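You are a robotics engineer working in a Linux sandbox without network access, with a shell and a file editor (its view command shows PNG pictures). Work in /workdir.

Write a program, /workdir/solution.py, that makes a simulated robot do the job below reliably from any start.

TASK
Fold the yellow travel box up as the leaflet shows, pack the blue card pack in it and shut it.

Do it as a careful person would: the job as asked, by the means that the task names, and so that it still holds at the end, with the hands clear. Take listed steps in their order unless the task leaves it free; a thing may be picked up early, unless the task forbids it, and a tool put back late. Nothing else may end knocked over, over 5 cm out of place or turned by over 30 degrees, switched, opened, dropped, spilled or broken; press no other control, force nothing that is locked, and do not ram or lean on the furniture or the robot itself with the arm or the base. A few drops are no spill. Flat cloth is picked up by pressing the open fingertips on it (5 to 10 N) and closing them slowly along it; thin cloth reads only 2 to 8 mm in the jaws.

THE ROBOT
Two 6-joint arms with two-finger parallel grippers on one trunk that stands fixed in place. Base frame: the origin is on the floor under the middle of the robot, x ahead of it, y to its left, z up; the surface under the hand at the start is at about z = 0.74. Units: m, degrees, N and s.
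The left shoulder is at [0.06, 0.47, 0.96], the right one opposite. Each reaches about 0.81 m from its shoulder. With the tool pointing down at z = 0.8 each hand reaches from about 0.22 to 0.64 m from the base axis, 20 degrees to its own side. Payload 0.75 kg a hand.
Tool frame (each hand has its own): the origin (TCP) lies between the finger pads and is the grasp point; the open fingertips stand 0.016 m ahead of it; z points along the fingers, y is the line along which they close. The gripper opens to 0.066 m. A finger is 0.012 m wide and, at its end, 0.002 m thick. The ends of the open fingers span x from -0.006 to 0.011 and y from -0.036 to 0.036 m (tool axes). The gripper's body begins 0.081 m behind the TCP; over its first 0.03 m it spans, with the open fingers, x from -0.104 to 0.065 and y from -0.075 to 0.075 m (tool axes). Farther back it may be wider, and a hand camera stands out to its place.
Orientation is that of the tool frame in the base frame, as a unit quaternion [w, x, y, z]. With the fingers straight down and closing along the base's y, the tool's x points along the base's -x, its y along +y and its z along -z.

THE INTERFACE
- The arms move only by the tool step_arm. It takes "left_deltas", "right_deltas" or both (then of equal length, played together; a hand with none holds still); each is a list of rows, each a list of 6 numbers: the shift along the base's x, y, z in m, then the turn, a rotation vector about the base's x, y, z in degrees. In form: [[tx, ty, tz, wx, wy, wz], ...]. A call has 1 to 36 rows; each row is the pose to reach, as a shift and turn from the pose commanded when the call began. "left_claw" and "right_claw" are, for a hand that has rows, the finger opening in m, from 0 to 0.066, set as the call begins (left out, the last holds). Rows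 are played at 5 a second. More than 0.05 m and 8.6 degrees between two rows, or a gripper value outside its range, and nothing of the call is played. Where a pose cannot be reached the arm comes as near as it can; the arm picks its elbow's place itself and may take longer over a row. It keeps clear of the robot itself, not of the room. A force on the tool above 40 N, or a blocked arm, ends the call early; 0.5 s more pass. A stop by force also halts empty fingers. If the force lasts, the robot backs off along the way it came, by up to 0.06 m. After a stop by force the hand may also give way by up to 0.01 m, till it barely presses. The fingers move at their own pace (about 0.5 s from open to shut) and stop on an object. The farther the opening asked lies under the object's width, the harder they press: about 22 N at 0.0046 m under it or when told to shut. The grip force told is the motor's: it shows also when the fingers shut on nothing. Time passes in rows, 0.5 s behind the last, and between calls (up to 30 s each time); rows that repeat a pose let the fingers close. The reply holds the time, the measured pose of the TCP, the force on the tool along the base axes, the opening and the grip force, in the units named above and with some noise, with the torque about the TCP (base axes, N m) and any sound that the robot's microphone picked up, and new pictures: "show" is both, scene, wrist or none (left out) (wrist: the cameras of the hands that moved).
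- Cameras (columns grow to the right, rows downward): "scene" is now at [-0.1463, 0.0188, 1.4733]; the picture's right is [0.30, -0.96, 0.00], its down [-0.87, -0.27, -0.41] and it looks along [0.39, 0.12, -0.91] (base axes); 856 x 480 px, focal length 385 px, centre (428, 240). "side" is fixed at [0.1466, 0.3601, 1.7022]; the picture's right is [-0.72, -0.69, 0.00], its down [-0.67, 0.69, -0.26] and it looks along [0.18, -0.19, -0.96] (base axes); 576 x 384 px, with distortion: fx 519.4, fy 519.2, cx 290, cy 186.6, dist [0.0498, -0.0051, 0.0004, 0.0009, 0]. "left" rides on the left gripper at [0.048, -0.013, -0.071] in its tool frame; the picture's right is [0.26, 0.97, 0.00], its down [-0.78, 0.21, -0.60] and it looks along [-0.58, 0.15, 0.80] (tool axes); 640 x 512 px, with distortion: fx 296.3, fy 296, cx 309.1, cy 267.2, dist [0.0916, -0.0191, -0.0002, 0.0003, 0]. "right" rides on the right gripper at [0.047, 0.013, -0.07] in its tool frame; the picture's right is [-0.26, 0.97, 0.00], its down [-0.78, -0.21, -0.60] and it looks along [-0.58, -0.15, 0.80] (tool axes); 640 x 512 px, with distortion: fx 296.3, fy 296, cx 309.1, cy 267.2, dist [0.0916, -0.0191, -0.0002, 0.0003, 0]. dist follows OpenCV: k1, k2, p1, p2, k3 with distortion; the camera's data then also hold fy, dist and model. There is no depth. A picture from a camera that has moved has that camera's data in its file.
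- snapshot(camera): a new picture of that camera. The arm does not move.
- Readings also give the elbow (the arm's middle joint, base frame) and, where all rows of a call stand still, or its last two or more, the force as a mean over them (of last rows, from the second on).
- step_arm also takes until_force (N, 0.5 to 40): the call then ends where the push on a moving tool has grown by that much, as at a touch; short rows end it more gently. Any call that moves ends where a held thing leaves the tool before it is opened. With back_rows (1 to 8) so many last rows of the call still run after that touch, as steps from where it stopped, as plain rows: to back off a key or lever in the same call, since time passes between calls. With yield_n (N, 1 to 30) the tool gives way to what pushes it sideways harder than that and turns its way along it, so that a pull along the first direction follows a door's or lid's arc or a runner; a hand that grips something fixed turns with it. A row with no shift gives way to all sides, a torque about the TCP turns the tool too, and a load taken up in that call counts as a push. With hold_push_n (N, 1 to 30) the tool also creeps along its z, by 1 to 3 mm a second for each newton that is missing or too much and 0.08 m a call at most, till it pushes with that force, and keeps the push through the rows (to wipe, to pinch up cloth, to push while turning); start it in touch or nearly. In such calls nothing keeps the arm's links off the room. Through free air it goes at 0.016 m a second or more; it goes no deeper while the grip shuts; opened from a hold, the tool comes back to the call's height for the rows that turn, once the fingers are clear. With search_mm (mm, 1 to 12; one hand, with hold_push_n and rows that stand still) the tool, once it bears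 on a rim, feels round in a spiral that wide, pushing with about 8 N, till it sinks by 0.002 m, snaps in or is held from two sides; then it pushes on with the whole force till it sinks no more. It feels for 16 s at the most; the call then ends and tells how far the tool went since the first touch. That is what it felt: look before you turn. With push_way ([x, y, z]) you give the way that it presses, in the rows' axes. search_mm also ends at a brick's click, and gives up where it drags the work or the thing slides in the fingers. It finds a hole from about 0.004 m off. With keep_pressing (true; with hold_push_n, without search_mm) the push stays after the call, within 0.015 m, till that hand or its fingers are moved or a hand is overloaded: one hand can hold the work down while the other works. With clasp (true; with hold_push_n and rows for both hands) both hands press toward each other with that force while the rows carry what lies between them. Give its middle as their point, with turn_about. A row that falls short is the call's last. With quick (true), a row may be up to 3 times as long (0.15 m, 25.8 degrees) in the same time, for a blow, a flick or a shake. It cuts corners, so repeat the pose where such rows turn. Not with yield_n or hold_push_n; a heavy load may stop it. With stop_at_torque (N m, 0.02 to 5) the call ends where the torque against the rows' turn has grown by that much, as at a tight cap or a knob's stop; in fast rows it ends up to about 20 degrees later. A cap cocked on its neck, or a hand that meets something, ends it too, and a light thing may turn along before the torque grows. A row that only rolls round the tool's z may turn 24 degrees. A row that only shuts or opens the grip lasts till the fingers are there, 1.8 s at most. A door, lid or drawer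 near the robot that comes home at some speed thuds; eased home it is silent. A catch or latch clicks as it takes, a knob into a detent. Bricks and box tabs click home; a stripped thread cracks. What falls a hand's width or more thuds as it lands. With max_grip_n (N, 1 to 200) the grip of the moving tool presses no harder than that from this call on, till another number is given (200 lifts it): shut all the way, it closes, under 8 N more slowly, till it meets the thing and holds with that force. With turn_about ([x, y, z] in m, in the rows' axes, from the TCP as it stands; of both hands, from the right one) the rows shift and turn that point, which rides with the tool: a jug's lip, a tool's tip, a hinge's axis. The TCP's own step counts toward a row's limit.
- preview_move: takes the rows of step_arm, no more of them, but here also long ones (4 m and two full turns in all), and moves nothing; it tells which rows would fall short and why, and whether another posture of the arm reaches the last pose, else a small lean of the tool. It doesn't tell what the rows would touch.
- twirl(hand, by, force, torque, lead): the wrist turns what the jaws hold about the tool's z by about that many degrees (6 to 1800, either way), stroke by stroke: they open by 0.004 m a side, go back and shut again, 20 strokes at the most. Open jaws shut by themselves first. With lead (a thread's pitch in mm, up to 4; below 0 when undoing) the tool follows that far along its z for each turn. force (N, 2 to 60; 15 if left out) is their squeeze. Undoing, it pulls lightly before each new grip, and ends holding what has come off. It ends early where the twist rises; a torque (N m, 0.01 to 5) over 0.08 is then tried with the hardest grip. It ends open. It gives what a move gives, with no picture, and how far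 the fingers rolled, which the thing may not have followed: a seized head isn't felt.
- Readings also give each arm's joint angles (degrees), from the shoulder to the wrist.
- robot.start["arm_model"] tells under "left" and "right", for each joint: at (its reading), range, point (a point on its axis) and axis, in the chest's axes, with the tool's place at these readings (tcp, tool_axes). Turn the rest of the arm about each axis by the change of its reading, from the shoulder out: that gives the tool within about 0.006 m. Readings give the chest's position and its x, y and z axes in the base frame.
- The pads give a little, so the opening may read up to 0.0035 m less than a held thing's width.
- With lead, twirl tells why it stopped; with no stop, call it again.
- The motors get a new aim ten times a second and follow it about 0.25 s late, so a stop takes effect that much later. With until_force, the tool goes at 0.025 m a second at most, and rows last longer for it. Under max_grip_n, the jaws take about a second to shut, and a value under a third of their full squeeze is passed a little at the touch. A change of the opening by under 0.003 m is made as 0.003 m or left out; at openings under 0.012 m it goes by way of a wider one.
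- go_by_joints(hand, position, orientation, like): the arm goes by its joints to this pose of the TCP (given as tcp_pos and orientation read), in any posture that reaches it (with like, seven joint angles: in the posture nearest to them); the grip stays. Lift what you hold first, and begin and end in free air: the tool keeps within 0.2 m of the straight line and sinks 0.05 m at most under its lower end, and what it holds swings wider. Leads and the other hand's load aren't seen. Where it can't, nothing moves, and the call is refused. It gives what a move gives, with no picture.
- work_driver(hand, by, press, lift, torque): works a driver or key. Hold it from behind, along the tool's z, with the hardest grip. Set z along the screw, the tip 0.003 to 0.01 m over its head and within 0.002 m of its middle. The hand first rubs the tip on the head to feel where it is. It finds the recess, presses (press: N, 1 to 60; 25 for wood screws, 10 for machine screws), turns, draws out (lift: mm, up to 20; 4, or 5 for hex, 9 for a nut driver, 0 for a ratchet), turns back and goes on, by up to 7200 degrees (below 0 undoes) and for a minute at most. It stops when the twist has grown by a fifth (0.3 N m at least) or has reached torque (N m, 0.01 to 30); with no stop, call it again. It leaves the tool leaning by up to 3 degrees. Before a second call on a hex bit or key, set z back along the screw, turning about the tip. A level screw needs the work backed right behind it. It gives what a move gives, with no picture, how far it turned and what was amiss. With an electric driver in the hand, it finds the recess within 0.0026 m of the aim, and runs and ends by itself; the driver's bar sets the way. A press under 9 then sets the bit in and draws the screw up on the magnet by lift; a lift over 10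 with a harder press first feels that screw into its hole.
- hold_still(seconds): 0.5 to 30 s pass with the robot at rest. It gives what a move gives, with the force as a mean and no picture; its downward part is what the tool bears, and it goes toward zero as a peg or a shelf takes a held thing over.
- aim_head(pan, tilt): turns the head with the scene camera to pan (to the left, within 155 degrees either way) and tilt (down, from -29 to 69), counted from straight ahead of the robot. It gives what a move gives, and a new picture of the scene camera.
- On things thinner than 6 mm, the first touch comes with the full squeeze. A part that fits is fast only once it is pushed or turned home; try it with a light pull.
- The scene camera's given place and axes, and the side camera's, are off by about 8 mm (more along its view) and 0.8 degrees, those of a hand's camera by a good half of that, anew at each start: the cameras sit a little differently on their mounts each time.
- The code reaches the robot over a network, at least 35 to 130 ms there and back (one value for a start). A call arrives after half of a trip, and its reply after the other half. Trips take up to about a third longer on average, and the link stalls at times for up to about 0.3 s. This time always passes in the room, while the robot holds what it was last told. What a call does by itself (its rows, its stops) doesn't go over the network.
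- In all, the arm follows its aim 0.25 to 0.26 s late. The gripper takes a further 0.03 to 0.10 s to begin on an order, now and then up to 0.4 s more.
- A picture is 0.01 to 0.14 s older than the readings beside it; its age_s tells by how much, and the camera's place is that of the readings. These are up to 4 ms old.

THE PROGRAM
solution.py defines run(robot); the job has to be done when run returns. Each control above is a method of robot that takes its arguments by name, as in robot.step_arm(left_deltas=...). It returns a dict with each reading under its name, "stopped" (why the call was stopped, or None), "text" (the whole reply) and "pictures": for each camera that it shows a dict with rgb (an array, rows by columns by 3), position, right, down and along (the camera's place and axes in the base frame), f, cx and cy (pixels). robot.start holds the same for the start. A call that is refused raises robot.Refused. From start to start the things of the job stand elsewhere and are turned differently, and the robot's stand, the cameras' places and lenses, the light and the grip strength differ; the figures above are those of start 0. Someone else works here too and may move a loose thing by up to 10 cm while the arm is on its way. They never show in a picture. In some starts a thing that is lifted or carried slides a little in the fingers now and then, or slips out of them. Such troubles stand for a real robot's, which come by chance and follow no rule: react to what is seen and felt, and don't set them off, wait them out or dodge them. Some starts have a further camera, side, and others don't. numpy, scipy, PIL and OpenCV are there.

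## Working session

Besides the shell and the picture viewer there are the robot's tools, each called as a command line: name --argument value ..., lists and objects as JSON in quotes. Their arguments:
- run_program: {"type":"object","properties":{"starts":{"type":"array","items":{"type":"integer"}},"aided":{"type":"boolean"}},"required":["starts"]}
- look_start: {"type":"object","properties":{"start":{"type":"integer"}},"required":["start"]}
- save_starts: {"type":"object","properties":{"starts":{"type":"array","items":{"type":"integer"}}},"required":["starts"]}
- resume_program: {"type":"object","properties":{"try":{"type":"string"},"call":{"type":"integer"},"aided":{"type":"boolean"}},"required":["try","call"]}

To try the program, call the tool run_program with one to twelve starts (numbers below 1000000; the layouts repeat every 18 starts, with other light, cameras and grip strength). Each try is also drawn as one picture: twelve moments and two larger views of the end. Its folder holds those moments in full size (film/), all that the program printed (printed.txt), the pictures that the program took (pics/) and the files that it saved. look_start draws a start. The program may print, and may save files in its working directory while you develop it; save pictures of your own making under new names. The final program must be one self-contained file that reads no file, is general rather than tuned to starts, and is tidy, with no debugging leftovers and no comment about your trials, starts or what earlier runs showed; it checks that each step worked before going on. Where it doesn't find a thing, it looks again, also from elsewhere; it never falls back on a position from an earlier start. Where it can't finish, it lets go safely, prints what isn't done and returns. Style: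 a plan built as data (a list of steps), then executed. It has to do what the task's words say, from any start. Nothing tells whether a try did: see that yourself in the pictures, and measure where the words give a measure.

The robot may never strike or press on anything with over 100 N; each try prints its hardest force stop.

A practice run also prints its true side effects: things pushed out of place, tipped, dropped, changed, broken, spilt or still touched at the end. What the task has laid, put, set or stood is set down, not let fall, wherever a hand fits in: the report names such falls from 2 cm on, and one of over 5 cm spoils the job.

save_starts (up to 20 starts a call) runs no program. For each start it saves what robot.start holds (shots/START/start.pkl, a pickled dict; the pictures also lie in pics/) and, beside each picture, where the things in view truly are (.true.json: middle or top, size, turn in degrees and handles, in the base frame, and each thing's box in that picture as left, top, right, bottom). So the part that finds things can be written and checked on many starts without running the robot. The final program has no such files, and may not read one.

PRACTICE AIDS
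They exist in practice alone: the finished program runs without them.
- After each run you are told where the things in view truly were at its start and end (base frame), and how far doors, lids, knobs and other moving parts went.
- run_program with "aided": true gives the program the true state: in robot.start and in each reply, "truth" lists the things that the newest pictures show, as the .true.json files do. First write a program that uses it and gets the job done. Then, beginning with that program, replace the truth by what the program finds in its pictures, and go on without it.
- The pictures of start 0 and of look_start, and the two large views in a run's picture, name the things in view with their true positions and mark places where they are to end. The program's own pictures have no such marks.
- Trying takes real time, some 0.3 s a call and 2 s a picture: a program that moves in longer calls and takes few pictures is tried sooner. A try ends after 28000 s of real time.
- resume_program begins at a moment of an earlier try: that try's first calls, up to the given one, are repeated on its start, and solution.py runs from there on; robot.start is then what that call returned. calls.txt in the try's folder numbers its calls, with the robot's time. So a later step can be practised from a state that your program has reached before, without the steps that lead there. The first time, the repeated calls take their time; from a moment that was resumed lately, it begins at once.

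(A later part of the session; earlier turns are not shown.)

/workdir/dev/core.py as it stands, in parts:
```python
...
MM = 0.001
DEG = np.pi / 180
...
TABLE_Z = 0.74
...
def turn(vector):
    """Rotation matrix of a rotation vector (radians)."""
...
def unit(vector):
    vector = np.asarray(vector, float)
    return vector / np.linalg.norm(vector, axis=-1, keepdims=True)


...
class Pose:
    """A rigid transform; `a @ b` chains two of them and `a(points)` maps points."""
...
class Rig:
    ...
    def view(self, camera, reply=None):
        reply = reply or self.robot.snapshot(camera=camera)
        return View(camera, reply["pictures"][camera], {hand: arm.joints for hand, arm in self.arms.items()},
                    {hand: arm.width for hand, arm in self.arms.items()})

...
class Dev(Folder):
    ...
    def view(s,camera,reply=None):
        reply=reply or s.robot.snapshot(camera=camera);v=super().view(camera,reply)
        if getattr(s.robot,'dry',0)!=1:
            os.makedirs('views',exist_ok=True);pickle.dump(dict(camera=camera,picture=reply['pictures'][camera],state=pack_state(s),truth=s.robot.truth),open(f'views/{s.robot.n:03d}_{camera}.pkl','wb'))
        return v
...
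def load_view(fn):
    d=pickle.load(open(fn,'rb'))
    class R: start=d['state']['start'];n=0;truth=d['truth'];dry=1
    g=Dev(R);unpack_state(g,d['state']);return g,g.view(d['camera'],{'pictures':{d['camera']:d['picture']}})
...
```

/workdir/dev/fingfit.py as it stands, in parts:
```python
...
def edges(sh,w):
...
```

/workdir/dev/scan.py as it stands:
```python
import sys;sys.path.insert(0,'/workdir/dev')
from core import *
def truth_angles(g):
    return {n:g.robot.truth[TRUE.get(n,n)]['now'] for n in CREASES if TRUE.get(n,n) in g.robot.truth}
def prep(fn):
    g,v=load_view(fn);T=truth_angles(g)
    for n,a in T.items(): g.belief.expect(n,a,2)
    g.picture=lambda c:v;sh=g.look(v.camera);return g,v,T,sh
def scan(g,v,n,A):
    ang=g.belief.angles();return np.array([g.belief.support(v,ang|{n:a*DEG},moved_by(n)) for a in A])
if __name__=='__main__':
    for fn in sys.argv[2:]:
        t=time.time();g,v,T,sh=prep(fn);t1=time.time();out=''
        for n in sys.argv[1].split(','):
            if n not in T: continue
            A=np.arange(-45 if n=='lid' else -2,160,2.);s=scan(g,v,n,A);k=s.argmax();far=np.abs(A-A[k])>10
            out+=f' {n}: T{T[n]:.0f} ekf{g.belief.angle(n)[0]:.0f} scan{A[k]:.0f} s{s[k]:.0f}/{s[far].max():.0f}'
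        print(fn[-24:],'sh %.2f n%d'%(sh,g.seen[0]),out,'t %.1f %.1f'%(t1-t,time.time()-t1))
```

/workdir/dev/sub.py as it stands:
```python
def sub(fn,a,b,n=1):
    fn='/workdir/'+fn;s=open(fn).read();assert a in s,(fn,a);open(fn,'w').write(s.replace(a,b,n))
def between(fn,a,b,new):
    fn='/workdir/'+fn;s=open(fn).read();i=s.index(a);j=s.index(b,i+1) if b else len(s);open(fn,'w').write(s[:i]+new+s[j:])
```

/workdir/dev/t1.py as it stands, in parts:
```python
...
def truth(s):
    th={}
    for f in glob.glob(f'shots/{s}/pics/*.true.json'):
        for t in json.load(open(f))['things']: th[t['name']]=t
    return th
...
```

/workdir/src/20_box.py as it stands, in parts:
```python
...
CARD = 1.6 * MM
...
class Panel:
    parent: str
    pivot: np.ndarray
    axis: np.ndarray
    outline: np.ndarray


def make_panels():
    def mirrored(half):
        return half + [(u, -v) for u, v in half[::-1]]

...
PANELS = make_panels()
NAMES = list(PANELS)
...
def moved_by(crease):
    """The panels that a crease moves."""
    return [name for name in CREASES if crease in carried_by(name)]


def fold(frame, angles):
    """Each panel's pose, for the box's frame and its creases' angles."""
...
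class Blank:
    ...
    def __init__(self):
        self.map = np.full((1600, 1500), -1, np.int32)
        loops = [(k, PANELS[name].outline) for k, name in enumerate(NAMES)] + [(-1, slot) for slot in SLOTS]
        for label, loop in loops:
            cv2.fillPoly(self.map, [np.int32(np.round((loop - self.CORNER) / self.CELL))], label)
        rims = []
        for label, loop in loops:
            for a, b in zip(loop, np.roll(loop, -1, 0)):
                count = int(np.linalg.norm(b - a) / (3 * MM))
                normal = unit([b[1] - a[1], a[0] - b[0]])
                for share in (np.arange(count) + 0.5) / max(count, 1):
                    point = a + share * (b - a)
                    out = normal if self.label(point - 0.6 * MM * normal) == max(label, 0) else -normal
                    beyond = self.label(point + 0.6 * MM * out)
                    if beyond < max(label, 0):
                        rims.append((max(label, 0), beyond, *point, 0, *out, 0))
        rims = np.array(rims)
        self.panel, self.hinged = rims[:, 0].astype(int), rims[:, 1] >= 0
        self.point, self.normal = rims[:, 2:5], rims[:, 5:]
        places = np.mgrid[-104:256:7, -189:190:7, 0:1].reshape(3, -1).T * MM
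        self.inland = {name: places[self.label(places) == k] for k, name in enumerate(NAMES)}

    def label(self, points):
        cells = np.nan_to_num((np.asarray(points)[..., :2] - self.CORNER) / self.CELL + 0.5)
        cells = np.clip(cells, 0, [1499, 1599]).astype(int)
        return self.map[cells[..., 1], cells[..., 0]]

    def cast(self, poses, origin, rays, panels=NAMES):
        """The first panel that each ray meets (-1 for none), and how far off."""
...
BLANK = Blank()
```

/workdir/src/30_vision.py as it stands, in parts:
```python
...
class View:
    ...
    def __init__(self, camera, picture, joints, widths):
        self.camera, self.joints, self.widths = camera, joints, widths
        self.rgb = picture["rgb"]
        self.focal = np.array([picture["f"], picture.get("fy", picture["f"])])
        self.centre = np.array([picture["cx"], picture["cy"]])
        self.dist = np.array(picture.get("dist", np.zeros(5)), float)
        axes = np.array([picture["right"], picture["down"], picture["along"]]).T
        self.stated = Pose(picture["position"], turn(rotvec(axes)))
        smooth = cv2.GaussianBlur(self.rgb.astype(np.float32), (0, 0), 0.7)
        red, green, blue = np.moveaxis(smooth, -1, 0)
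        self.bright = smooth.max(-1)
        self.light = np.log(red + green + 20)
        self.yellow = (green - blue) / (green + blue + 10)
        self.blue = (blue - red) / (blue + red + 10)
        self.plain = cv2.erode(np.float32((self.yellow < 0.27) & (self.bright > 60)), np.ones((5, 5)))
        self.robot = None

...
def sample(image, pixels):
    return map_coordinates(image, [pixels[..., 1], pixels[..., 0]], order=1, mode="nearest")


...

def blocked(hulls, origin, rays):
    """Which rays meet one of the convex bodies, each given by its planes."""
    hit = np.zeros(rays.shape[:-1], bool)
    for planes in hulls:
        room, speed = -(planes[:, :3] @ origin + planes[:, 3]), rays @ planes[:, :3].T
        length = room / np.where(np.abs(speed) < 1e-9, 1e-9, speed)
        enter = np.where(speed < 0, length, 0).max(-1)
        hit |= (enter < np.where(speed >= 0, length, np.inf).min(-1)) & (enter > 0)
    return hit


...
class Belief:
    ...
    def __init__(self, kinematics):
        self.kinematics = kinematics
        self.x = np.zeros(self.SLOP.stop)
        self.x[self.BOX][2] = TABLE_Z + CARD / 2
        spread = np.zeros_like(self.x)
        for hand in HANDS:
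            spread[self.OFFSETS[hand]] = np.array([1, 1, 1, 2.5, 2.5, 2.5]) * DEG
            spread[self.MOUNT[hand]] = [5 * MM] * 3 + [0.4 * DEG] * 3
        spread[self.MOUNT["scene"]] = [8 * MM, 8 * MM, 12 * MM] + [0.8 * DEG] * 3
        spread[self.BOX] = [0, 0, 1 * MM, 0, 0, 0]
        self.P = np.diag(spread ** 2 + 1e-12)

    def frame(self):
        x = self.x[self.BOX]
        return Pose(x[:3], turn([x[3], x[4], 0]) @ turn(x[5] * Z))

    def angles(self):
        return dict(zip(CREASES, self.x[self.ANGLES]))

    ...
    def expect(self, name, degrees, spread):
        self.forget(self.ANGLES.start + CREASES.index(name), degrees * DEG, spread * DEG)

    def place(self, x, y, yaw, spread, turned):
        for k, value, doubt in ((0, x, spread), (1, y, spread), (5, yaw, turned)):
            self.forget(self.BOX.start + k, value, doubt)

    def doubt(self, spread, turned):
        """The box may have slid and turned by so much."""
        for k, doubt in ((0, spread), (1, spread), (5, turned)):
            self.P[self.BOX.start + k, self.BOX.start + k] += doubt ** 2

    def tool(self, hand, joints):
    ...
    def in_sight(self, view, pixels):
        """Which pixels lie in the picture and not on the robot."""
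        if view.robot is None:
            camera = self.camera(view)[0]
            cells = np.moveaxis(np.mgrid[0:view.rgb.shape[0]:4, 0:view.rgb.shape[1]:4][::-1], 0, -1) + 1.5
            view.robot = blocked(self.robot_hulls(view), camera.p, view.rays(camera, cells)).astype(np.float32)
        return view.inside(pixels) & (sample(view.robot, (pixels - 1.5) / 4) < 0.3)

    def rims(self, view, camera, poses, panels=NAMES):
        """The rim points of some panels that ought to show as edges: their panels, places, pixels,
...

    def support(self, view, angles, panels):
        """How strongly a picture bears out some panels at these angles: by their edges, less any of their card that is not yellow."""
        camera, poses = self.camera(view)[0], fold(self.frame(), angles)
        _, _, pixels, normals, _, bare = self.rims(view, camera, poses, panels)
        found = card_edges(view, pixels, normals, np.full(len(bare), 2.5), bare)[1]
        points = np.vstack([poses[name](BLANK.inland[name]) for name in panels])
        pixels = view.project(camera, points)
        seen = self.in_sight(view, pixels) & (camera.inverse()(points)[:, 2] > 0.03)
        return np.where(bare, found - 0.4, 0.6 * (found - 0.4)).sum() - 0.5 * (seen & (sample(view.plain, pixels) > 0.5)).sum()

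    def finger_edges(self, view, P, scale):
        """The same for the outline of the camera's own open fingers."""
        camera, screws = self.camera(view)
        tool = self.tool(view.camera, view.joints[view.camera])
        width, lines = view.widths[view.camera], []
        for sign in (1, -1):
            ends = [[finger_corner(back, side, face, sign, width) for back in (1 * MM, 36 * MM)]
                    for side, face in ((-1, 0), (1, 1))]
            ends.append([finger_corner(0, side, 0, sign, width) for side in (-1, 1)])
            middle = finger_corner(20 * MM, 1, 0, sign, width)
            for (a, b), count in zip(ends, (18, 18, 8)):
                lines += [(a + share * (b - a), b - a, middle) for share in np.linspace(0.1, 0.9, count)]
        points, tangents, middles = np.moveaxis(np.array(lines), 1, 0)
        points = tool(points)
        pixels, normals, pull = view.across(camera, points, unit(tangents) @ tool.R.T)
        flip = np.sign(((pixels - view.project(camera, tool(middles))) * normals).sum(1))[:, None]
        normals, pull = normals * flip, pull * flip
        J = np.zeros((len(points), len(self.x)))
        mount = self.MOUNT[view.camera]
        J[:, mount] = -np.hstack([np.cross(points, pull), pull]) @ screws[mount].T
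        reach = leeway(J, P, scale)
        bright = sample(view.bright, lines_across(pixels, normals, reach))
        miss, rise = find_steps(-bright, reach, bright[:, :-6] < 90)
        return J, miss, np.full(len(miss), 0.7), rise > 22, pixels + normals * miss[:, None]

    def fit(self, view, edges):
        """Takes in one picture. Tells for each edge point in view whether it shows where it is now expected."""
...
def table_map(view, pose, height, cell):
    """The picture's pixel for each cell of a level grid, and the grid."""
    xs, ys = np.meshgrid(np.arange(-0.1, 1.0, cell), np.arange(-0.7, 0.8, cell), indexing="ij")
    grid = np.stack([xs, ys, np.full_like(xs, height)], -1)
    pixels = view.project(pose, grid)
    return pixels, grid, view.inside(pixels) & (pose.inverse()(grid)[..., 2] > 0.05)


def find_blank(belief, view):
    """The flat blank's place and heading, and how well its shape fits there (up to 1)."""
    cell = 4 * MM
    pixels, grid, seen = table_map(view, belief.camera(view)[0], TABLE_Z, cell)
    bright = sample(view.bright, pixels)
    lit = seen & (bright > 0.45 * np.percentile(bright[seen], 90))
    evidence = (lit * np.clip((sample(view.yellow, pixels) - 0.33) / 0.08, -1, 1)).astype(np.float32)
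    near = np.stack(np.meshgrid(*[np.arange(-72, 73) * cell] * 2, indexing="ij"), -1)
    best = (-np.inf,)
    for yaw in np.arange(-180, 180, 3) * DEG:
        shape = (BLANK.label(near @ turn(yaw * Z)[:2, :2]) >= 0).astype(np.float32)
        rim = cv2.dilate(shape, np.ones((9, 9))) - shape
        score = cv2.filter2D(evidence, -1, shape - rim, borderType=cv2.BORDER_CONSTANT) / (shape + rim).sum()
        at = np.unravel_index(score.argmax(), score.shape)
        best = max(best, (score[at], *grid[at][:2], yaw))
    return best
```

```bash
cd /workdir && for f in f1 f2 f3 f4 f5 f6 f7; do echo "--- $f"; cat dev/$f.py; done; ls runs | tail -20; cat runs/056_*/printed.txt | cut -c1-220 | head -40
```

```text
--- f1
def lift(g,h,flaps,angles,notes):
    flap,flip=g.plan_lift(h,flaps,angles);g.ck('held_'+flap.crease.replace(' ','_'));g.scoop(h,flap,flip);last=0
    for a in notes:
        g.move({h:[g.on_box(*flap.stop(x,flip)) for x in np.linspace(last,a,5)[1:]]},speed=.015 if a<=15 else .04,spin=20);g.note(f'{a}');last=a
    return flap,flip
def run(robot):
    g=begin(robot);g.survey();g.calibrate_roughly();g.clear_pack();print('pack',g.pack.p*1e3)
    near=g.leaflet[np.abs(g.leaflet[:,1]-WORK_SPOT[1])<.12];x=min(WORK_SPOT[0],near[:,0].min()-.275)
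    g.drag_box(x,[(0,150),(0,115),(140,95)]);g.calibrate();print(g.belief.frame().p*1e3,g.belief.x[35]/DEG,ang(g));g.ck('placed')
    h='left';flap,flip=lift(g,h,[(0,wing_flap(1),1),(.003,wing_flap(1),-1)],[0,12,30,50,70,90],[5,15,40,70,90])
    g.move({h:[g.on_box(flap.stop(x,flip)[0]) for x in (80,70,60)]},speed=.04);g.note('released')
    g.move({h:[drawn_back(g.aim(h),.05)]});g.note('away','scene');g.truths();g.ck('back')
--- f2
def run(robot):
    g=begin(robot);rng=np.random.default_rng(1);out=[]
    for h in HANDS: g.jump(h,parking(h))
    for p,hd,lean,to in(((.5,.17),0,15,90),((.27,.13),90,15,180),((.37,.24),0,20,90),((.4,.15),-170,12,180),((.37,.13),-90,40,70),((.3,.25),-40,0,0)):
        T={h:hand_at([p[0],p[1]*SIDE[h],.87],attitude(hd*SIDE[h],lean,to*SIDE[h])) for h in HANDS}
        for h in HANDS: g.swing(h,np.linspace(g.joints(h),g.arms[h].kinematics.posture(T[h])[0],20))
        for k in range(14):
            rows={}
            for h in HANDS:
                a=g.arms[h];s=rng.choice([-1,1],6);s[2]=s[2] if k%2 else -s[1]
                d=s*np.array([1.2,1.2,1.5,2,2,2])*DEG;q0=a.kinematics.posture(T[h])[0]
                rows[h]=[(q,np.zeros(3)) for q in np.vstack([np.linspace(a.aim,q0-d,3)[1:],np.linspace(q0-d,q0+d*rng.uniform(0,.6),6)[1:]])]
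            g.follow(rows);rec={h:[a.kinematics.solve(a.command,a.joints)[0],a.lead.copy(),a.kinematics.gravity(a.aim),a.aim,a.joints,a.force] for h,a in g.arms.items()}
            if k%5==0:
                g.take(g.robot.hold_still(seconds=2))
                for h in HANDS: rec[h].append(g.arms[h].joints)
            out.append(rec)
    pickle.dump(out,open('id.pkl','wb'))
--- f3
def lift(g,h,flaps,angles,notes,tries=3):
    flap,flip=g.plan_lift(h,flaps,angles)
    for k in range(tries):
        depth=g.scoop(h,flap,flip);last=4
        for a in notes:
            g.move({h:[g.on_box(*flap.stop(x,flip)) for x in np.linspace(last,a,5)[1:]]},speed=.02 if a<=20 else .04,spin=20);g.note(f'{a}');last=a
            t=g.robot.truth.get(flap.crease)
            if t and t['now']<a*.3 and a>10: break
        else: return flap,flip
        g.move({h:[drawn_back(g.aim(h),.02)]})
    raise Failed('no lift')
def run(robot):
    g=begin(robot,'018_start10/ck_placed.pkl')
    h='left';flap,flip=lift(g,h,[(0,wing_flap(1),1),(.003,wing_flap(1),-1)],[0,12,30,50,70,90],[20,55,90],2)
    g.move({h:[g.on_box(flap.stop(x,flip)[0]) for x in (80,70,60)]},speed=.04)
    g.move({h:[drawn_back(g.aim(h),.05)]});g.note('away','scene');g.truths();g.ck('back')
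    flap,flip=lift(g,h,[(0,front_flap(55),1),(.003,front_flap(55),-1)],[0,30,60,90],[20,55,90],3)
    g.move({h:[g.on_box(flap.stop(x,flip)[0]) for x in (80,70,60)]},speed=.04)
    g.move({h:[drawn_back(g.aim(h),.05)]});g.note('away','scene');g.truths();g.ck('front')
--- f4
def run(robot):
    g=begin(robot,'023_start10/ck_exp.pkl');h='left';b=g.belief
    def stop(a,r=36,off=1,f=0):
        d=np.array([-np.cos(a*DEG),0,np.sin(a*DEG)]);n=np.array([np.sin(a*DEG),0,np.cos(a*DEG)])
        lean=np.interp(a,[40,90,130],[30,10,0])
        p=np.array([-56,45,0])+r*d-off*n
        return g.on_box(hand_at(p*MM,attitude(-90,lean,180),-1,WIDE_OPEN),f*n)
    last=20
    for a,dwell in ((112,30),(112,30),(112,60),(112,60),(112,120)):
        g.move({h:[stop(x,f=3*(x>40)) for x in np.linspace(last,a,8)]},speed=.05)
        for k in range(dwell//30): g.robot.hold_still(seconds=30)
        g.note(f'at {a} {dwell}')
        last=55
        g.move({h:[stop(x) for x in np.linspace(a,last,8)]},speed=.05);g.note(f'rest')
    g.move({h:[raised(g.aim(h),.05)]});g.view('scene');g.truths();t=g.robot.truth['yellow travel box'];b.place(*t['centre'][:2],(t['yaw']+90)*DEG,3*MM,1*DEG);g.look(h);g.ck('front')
    # ear
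    w=.044;R=attitude(-90,30,90)
    def ear(a,r=35,width=w):
        P=b.poses()['front'];p=np.array([-56-18,88.4+r*np.cos(a*DEG),r*np.sin(a*DEG)])*MM
        return hand_at(P(p),b.frame().R@R,1,width)
    g.travel(h,drawn_back(ear(-20),.05),w);g.move({h:[ear(-20)]});g.note('ear start');last=-20
    for a in (45,90,143):
        g.move({h:[ear(x) for x in np.linspace(last,a,6)]},speed=.05);g.note(f'ear {a}');last=a
    g.move({h:[g.aim(h)]},grip={h:0},pause=4);g.note('crimp')
    g.move({h:[g.aim(h)]},grip={h:w},pause=4);g.move({h:[drawn_back(g.aim(h),.06)]},speed=.05);g.note('away');g.truths();g.ck('ear')
    g.robot.hold_still(seconds=10);g.note('later')
--- f5
def run(robot):
    g=begin(robot,'055_start10/ck_lowered.pkl');sync(g)
    g.tuck_in('right');sync(g);g.ck('shut')
    g.take(g.robot.hold_still(seconds=30));sync(g)
--- f6
def run(robot):
    g=begin(robot,'050_start10/ck_left_down.pkl');sync(g)
    h='left';s=SIDE[h];g.active=h
    ways=[(c,[g.belief.frame()@hand_at(np.array([-5,87.5*s,48])*MM,R)],R) for c,R in [(k*MM,attitude(hd*s,le,to*s)) for k,(hd,le,to) in enumerate([(-90,0,0),(-90,10,180),(90,0,0),(90,10,180)])]]
    R=g.choose(h,ways,0,Room(g.surroundings(),g.box(),arm=[g.body(other(h))]))
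    P=lambda w,f=0:g.on_box(hand_at(np.array([-5,87.5*s,w])*MM,R),(0,0,-f))
    g.travel(h,P(90)[0],0,show='wrist');g.look(h)
    g.move({h:[P(54)]});g.note('above')
    for f in (4,8,12,16,20,25,30):
        g.move({h:[P(48,f)]},speed=.02,pause=2);g.note('press %d'%f)
    g.move({h:[P(50),P(90)]},show='wrist');g.look(h);sync(g);g.ck('left_done')
--- f7
def run(robot):
    g=begin(robot);h='left'
    g.survey();g.calibrate_roughly();g.clear_pack();g.drag_box(NEAR_SPOT);g.calibrate()
    until(g,'left wing',7,lambda:g.scoop(h,WING,30,grid((135,155,175),(20,0,-25,-50))));g.ck('wing')
    for a in (95,105,115,125):
        print(a)
        try: g.plan_lift(h,BACK,np.linspace(4,a,6),grid((-45,-30,-15,0),(0,-20,-40,-60,-80)))
        except Failed as e: print(e)
037_start10
038_start10
039_start10
040_start10
041_start10
042_start10
043_start10
044_start10
045_start10
046_start10
047_start10
048_start10
049_start10
050_start10
051_start10
052_start10
053_start10
054_start10
055_start10
056_start10
   truth: box [0.358, 0.027, 0.741] 0 t0 back=91 front=90 li=91 lt=88 lw=88 lid=31 rbe=90 rfe=90 ri=89 ro=89 rt=90 rw=86 tf=43
  chose right clear 25 cost 0.0 ease 23 (1, 10)
  chose left clear 18 cost 0.0 ease 12 tip [60. 10. 36.] lean 45 to 50 cube 154
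[0] at (50, 82) more [0.6 0.1 0.8] [ 0.7 -0.8 -0.7]: tip [-54.2   4.9  94.3] f [2. 5. 1.] w 40 box [0.356, 0.027, 0.741] 0 t0 back=91 front=90 li=91 lo=89 lt=88 lw=88 lid=52 ri=89 ro=89 rt=90 rw=87 tf=83 | bel 357 36 1 s
[1] at (57, 96) more [ 0.2 -0.1  1. ] [ 1.4 -1.5 -1.2]: tip [-48.8   4.8  78.9] f [-0.  6. -0.] w 40 box [0.356, 0.026, 0.741] 1 t0 back=91 front=90 li=91 lo=89 lt=88 lw=88 lid=58 ri=89 ro=89 rt=90 rw=87 tf=106 | bel 357
[2] at (61, 105) more [-0.3 -0.5  0.6] [ 1.9 -2.  -1.6]: tip [-44.7   5.2  71.4] f [-2.  1.  3.] w 40 box [0.356, 0.026, 0.741] 1 t0 back=91 front=90 li=91 lo=89 lt=88 lw=88 lid=61 ri=89 ro=89 rt=90 rw=88 tf=119 | bel 35
[3] at (64, 108) more [-0.3  0.2 -0.7] [ 2.1 -1.9 -1.6]: tip [-44.4   4.1  66.4] f [-2.  2.  3.] w 40 box [0.356, 0.026, 0.741] 1 t0 back=91 front=90 li=91 lo=89 lt=88 lw=88 lid=62 ri=89 ro=89 rt=90 rw=88 tf=119 | bel 35
[4] at (64, 108) more [-0.6  0.4 -1.2] [ 2.1 -1.7 -1.8]: tip [-44.3   4.1  65.1] f [-2.  1.  3.] w 40 box [0.356, 0.026, 0.741] 1 t0 back=91 front=90 li=91 lo=89 lt=88 lw=88 lid=62 ri=89 ro=89 rt=90 rw=88 tf=119 | bel 35
[5] at (71, 106) more [-1.5  0.2 -1. ] [ 2.2 -1.5 -1.9]: tip [-45.5   3.5  51.7] f [-1.  2.  2.] w 40 box [0.356, 0.025, 0.741] 1 t0 back=91 front=90 li=91 lo=89 lt=88 lw=88 lid=70 ri=89 ro=89 rt=90 rw=88 tf=121 | bel 35
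[6] off: tip [-58.    3.4  46.4] f [ 2. -2. 12.] w 65 box [0.356, 0.026, 0.744] 1 t4 back=91 front=88 lfe=90 li=91 lo=89 lt=88 lw=88 lid=67 ri=89 ro=89 rt=90 rw=88 tf=104 | bel 357 36 1 seen 89 0.90
[7] down: tip [-61.   10.5  45.6] f [ -4. -12.  29.] w 64 box [0.357, 0.032, 0.748] 0 t8 back=92 front=88 lfe=90 li=91 lo=89 lt=88 lw=88 lid=67 ri=89 ro=89 rt=90 rw=88 tf=104 | bel 357 36 1 seen 89 0.90
[8] up: tip [-55.4  11.7  86.9] f [-0.  0. -2.] w 66 box [0.338, 0.035, 0.741] 4 t0 back=90 front=89 li=91 lo=89 lt=88 lw=89 lid=91 ri=89 ro=89 rt=90 rw=89 tf=88 | bel 337 35 5 seen 76 0.65
   truth: box [0.338, 0.035, 0.741] 4 t0 back=90 front=89 li=91 lo=89 lt=88 lw=89 lid=91 ro=89 rt=90 rw=89 tf=88
CK shut call 516
   truth: box [0.338, 0.035, 0.741] 4 t0 back=90 front=89 li=91 lo=89 lt=88 lw=89 lid=91 ro=89 rt=90 rw=89 tf=88
```

View /workdir/start0/pics/000_scene.png

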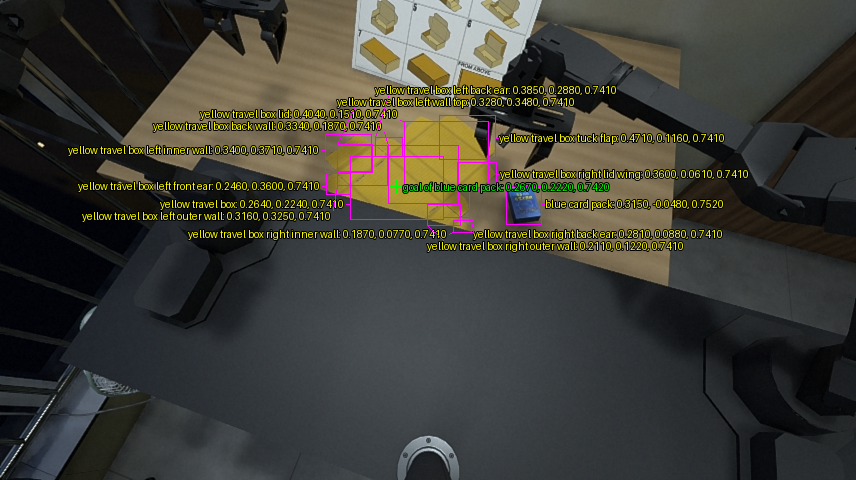

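```bash
cd /workdir && cp -r src src_v2 && cat > /tmp/ed1.py <<'EOF'
import sys;sys.path.insert(0,'/workdir/dev')
from sub import *
# ---- vision
sub('src/20_box.py','''        places = np.mgrid[-104:256:7, -189:190:7, 0:1].reshape(3, -1).T * MM
        self.inland = {name: places[self.label(places) == k] for k, name in enumerate(NAMES)}
''','')
sub('src/20_box.py','''    outline: np.ndarray

''','''    outline: np.ndarray

    def middle(self):
        return np.array([*self.outline.mean(0), 0])

''')
sub('src/30_vision.py','''        self.plain = cv2.erode(np.float32((self.yellow < 0.27) & (self.bright > 60)), np.ones((5, 5)))
''','')
between('src/30_vision.py','    def support(self','    def finger_edges','''    def support(self, view, crease, degrees):
        """How well a picture bears out each of some angles of a crease: by the yellow that its panels cover, and by their edges."""
        camera, poses, panels = self.camera(view)[0], self.poses(), moved_by(crease)
        middle = poses[crease](PANELS[crease].middle()) - camera.p
        step = max(1.5, 3.5 * MM * view.focal[0] / np.linalg.norm(middle))
        pixels = np.mgrid[0:view.rgb.shape[1]:step, 0:view.rgb.shape[0]:step].reshape(2, -1).T
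        rays = view.rays(camera, pixels)
        evidence = np.clip((sample(view.yellow, pixels) - 0.33) / 0.08, -1, 1) * np.clip((sample(view.bright, pixels) - 20) / 25, 0, 1)
        telling = (np.linalg.norm(np.cross(rays, middle), axis=1) < 0.24) & self.in_sight(view, pixels)
        telling[telling] = BLANK.cast(poses, camera.p, rays[telling], [name for name in NAMES if name not in panels])[0] < 0
        evidence, rays, scores = evidence[telling], rays[telling], []
        for angle in degrees:
            poses = fold(self.frame(), self.angles() | {crease: angle * DEG})
            _, _, pixels, normals, _, bare = self.rims(view, camera, poses, panels)
            scores.append(0.15 * evidence[BLANK.cast(poses, camera.p, rays, panels)[0] >= 0].sum()
                          + (edge_strength(view, pixels, normals, bare) - np.where(bare, 0.55, 0.6)).sum())
        return np.array(scores)

''')
sub('src/30_vision.py','''def blocked(hulls''','''def edge_strength(view, pixels, normals, bare):
    """How plainly a card's edge shows at each pixel (0 to 1)."""
    line = pixels[:, None] + normals[:, None] * np.arange(-4, 4.1, 0.5)[:, None]
    yellow, light = sample(view.yellow, line), sample(view.light, line)
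    against_table = (yellow[:, :-6] - yellow[:, 6:]) / 0.2
    against_card = np.abs(light[:, :-6] - light[:, 6:]) * (yellow[:, 6:] > 0.3) / 0.15
    strength = np.clip(np.where(bare[:, None], against_table, against_card), 0, 1) * (yellow[:, :-6] > 0.3)
    return (strength * np.exp(-np.arange(-2.5, 2.6, 0.5) ** 2 / 8)).max(1)


def blocked(hulls''')
sub('src/30_vision.py','''        """The box may have slid and turned by so much."""
        for k, doubt in ((0, spread), (1, spread), (5, turned)):
            self.P[self.BOX.start + k, self.BOX.start + k] += doubt ** 2
''','''        """The box may have slid and turned by so much, and its bent creases may have crept."""
        for k, doubt in ((0, spread), (1, spread), (5, turned)):
            self.P[self.BOX.start + k, self.BOX.start + k] += doubt ** 2
        for k in range(self.ANGLES.start, self.ANGLES.stop):
            if abs(self.x[k]) > 3 * DEG and self.P[k, k] < (2 * DEG) ** 2:
                self.P[k, k] += (1.2 * DEG) ** 2
''')
between('src/30_vision.py','def find_blank',None,'''def find_box(belief, view, headings):
    """How well the box's shape, folded as it now is, fits where it fits best (up to 1); that place, and the heading."""
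    cell, camera, middle = 4 * MM, belief.camera(view)[0], belief.frame().p
    pixels, grid, seen = table_map(view, camera, TABLE_Z, cell)
    bright = sample(view.bright, pixels)
    lit = seen & (bright > 0.45 * np.percentile(bright[seen], 90))
    evidence = (lit * np.clip((sample(view.yellow, pixels) - 0.33) / 0.08, -1, 1)).astype(np.float32)
    rays = unit(middle + np.moveaxis(np.mgrid[-72:73, -72:73, 0:1][..., 0], 0, -1) * cell - camera.p)
    best = (-np.inf,)
    for yaw in np.asarray(headings) * DEG:
        shape = np.float32(BLANK.cast(fold(Pose(middle, turn(yaw * Z)), belief.angles()), camera.p, rays)[0] >= 0)
        rim = cv2.dilate(shape, np.ones((9, 9))) - shape
        score = cv2.filter2D(evidence, -1, shape - rim, borderType=cv2.BORDER_CONSTANT) / (shape + rim).sum()
        at = np.unravel_index(score.argmax(), score.shape)
        best = max(best, (score[at], *grid[at][:2], yaw))
    return best
''')
sub('src/30_vision.py',"        self.x[self.BOX][2] = TABLE_Z + CARD / 2\n","        self.x[self.BOX][:3] = 0.35, 0, TABLE_Z + CARD / 2\n")
EOF
python3 /tmp/ed1.py && python3 dev/build.py && cat > dev/v1.py <<'EOF'
import sys;sys.path.insert(0,'/workdir/dev')
from scan import *
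import random
files=sorted(glob.glob('/workdir/runs/0[345]*/views/*scene.pkl'));random.seed(2);random.shuffle(files)
for fn in files[:24]:
    g,v=load_view(fn);T=truth_angles(g)
    if 'yellow travel box' not in g.robot.truth: continue
    for n,a in T.items(): g.belief.expect(n,a,2)
    t=g.robot.truth['yellow travel box'];b=g.belief;p=b.frame().p;y0=b.x[35]
    b.place(p[0]+random.uniform(-.07,.07),p[1]+random.uniform(-.07,.07),y0,.01,.1);t0=time.time()
    out=''
    for k in range(2):
        s,x,y,yaw=find_box(b,v,b.x[35]/DEG+(np.arange(-45,46,5) if k==0 else np.arange(-6,7,2)));b.place(x,y,yaw,10*MM,3*DEG);out+=' | %.2f %.0f %.0f %.0f'%(s,(x-p[0])*1e3,(y-p[1])*1e3,(yaw-y0)/DEG)
    a=b.fit(v,b.box_edges);q=b.frame().p
    print(fn[14:17],fn[-13:-10],'back %.0f ro %.0f lid %.0f'%(T.get('back',-1),T.get('right top',-1),T.get('lid',-1)),out,'| fit %.0f %.0f %.1f n %d/%d'%((q[0]-p[0])*1e3,(q[1]-p[1])*1e3,(b.x[35]-y0)/DEG,a.sum(),len(a)),'t %.1f'%(time.time()-t0))
EOF
python3 dev/v1.py
```

```text
(no output)
```

```bash
cd /workdir && ls runs/*/views/*scene.pkl | wc -l; ls runs/*/views/*scene.pkl | awk -F/ '{print $2}' | uniq -c | tr '\n' ' '
```

```text
12
      3 018_start10       1 020_start10       2 022_start10       1 023_start10       1 024_start10       2 025_start10       2 026_start10 
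```

```bash
cd /workdir && sed -i "s#runs/0\[345\]\*/views#runs/0*/views#" dev/v1.py && python3 dev/v1.py
```

```text
025 008 back -0 ro -1 lid -0  | 0.94 -0 1 0 | 0.94 -0 1 0 | fit -0 0 -0.2 n 477/502 t 0.6
026 008 back -0 ro -1 lid -0  | 0.94 -1 1 0 | 0.94 -1 1 0 | fit -0 0 -0.2 n 477/502 t 0.6
020 055 back 0 ro -0 lid -1  | 0.60 6 -3 0 | 0.63 6 1 -2 | fit 4 -1 -2.2 n 337/341 t 0.6
022 053 back 33 ro -0 lid -1  | 0.64 1 -1 0 | 0.66 1 3 0 | fit 2 2 -0.1 n 316/355 t 0.7
024 133 back 31 ro -0 lid -0  | 0.50 2 3 0 | 0.50 2 7 -2 | fit 7 6 -1.8 n 137/174 t 0.6
023 094 back 32 ro -0 lid -0  | 0.49 10 4 -5 | 0.50 10 0 -5 | fit 4 2 -4.7 n 153/253 t 0.6
025 003 back -0 ro -1 lid -0  | 0.92 400 164 15 | 0.93 400 168 13 | fit 402 168 14.0 n 472/502 t 0.6
018 055 back 0 ro -0 lid -1  | 0.61 6 -3 -0 | 0.63 6 1 -2 | fit 5 0 -1.8 n 329/341 t 0.6
022 093 back 32 ro -0 lid -0  | 0.50 10 0 -5 | 0.50 10 0 -5 | fit 5 2 -4.8 n 154/252 t 0.6
026 003 back -0 ro -1 lid -0  | 0.92 400 164 15 | 0.93 400 168 13 | fit 402 168 14.0 n 475/502 t 0.6
018 008 back -0 ro -1 lid -0  | 0.94 -1 1 0 | 0.94 -1 1 0 | fit -0 0 -0.2 n 477/502 t 0.6
018 003 back -0 ro -1 lid -0  | 0.92 400 164 15 | 0.93 400 168 13 | fit 402 168 14.0 n 472/502 t 0.6
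```

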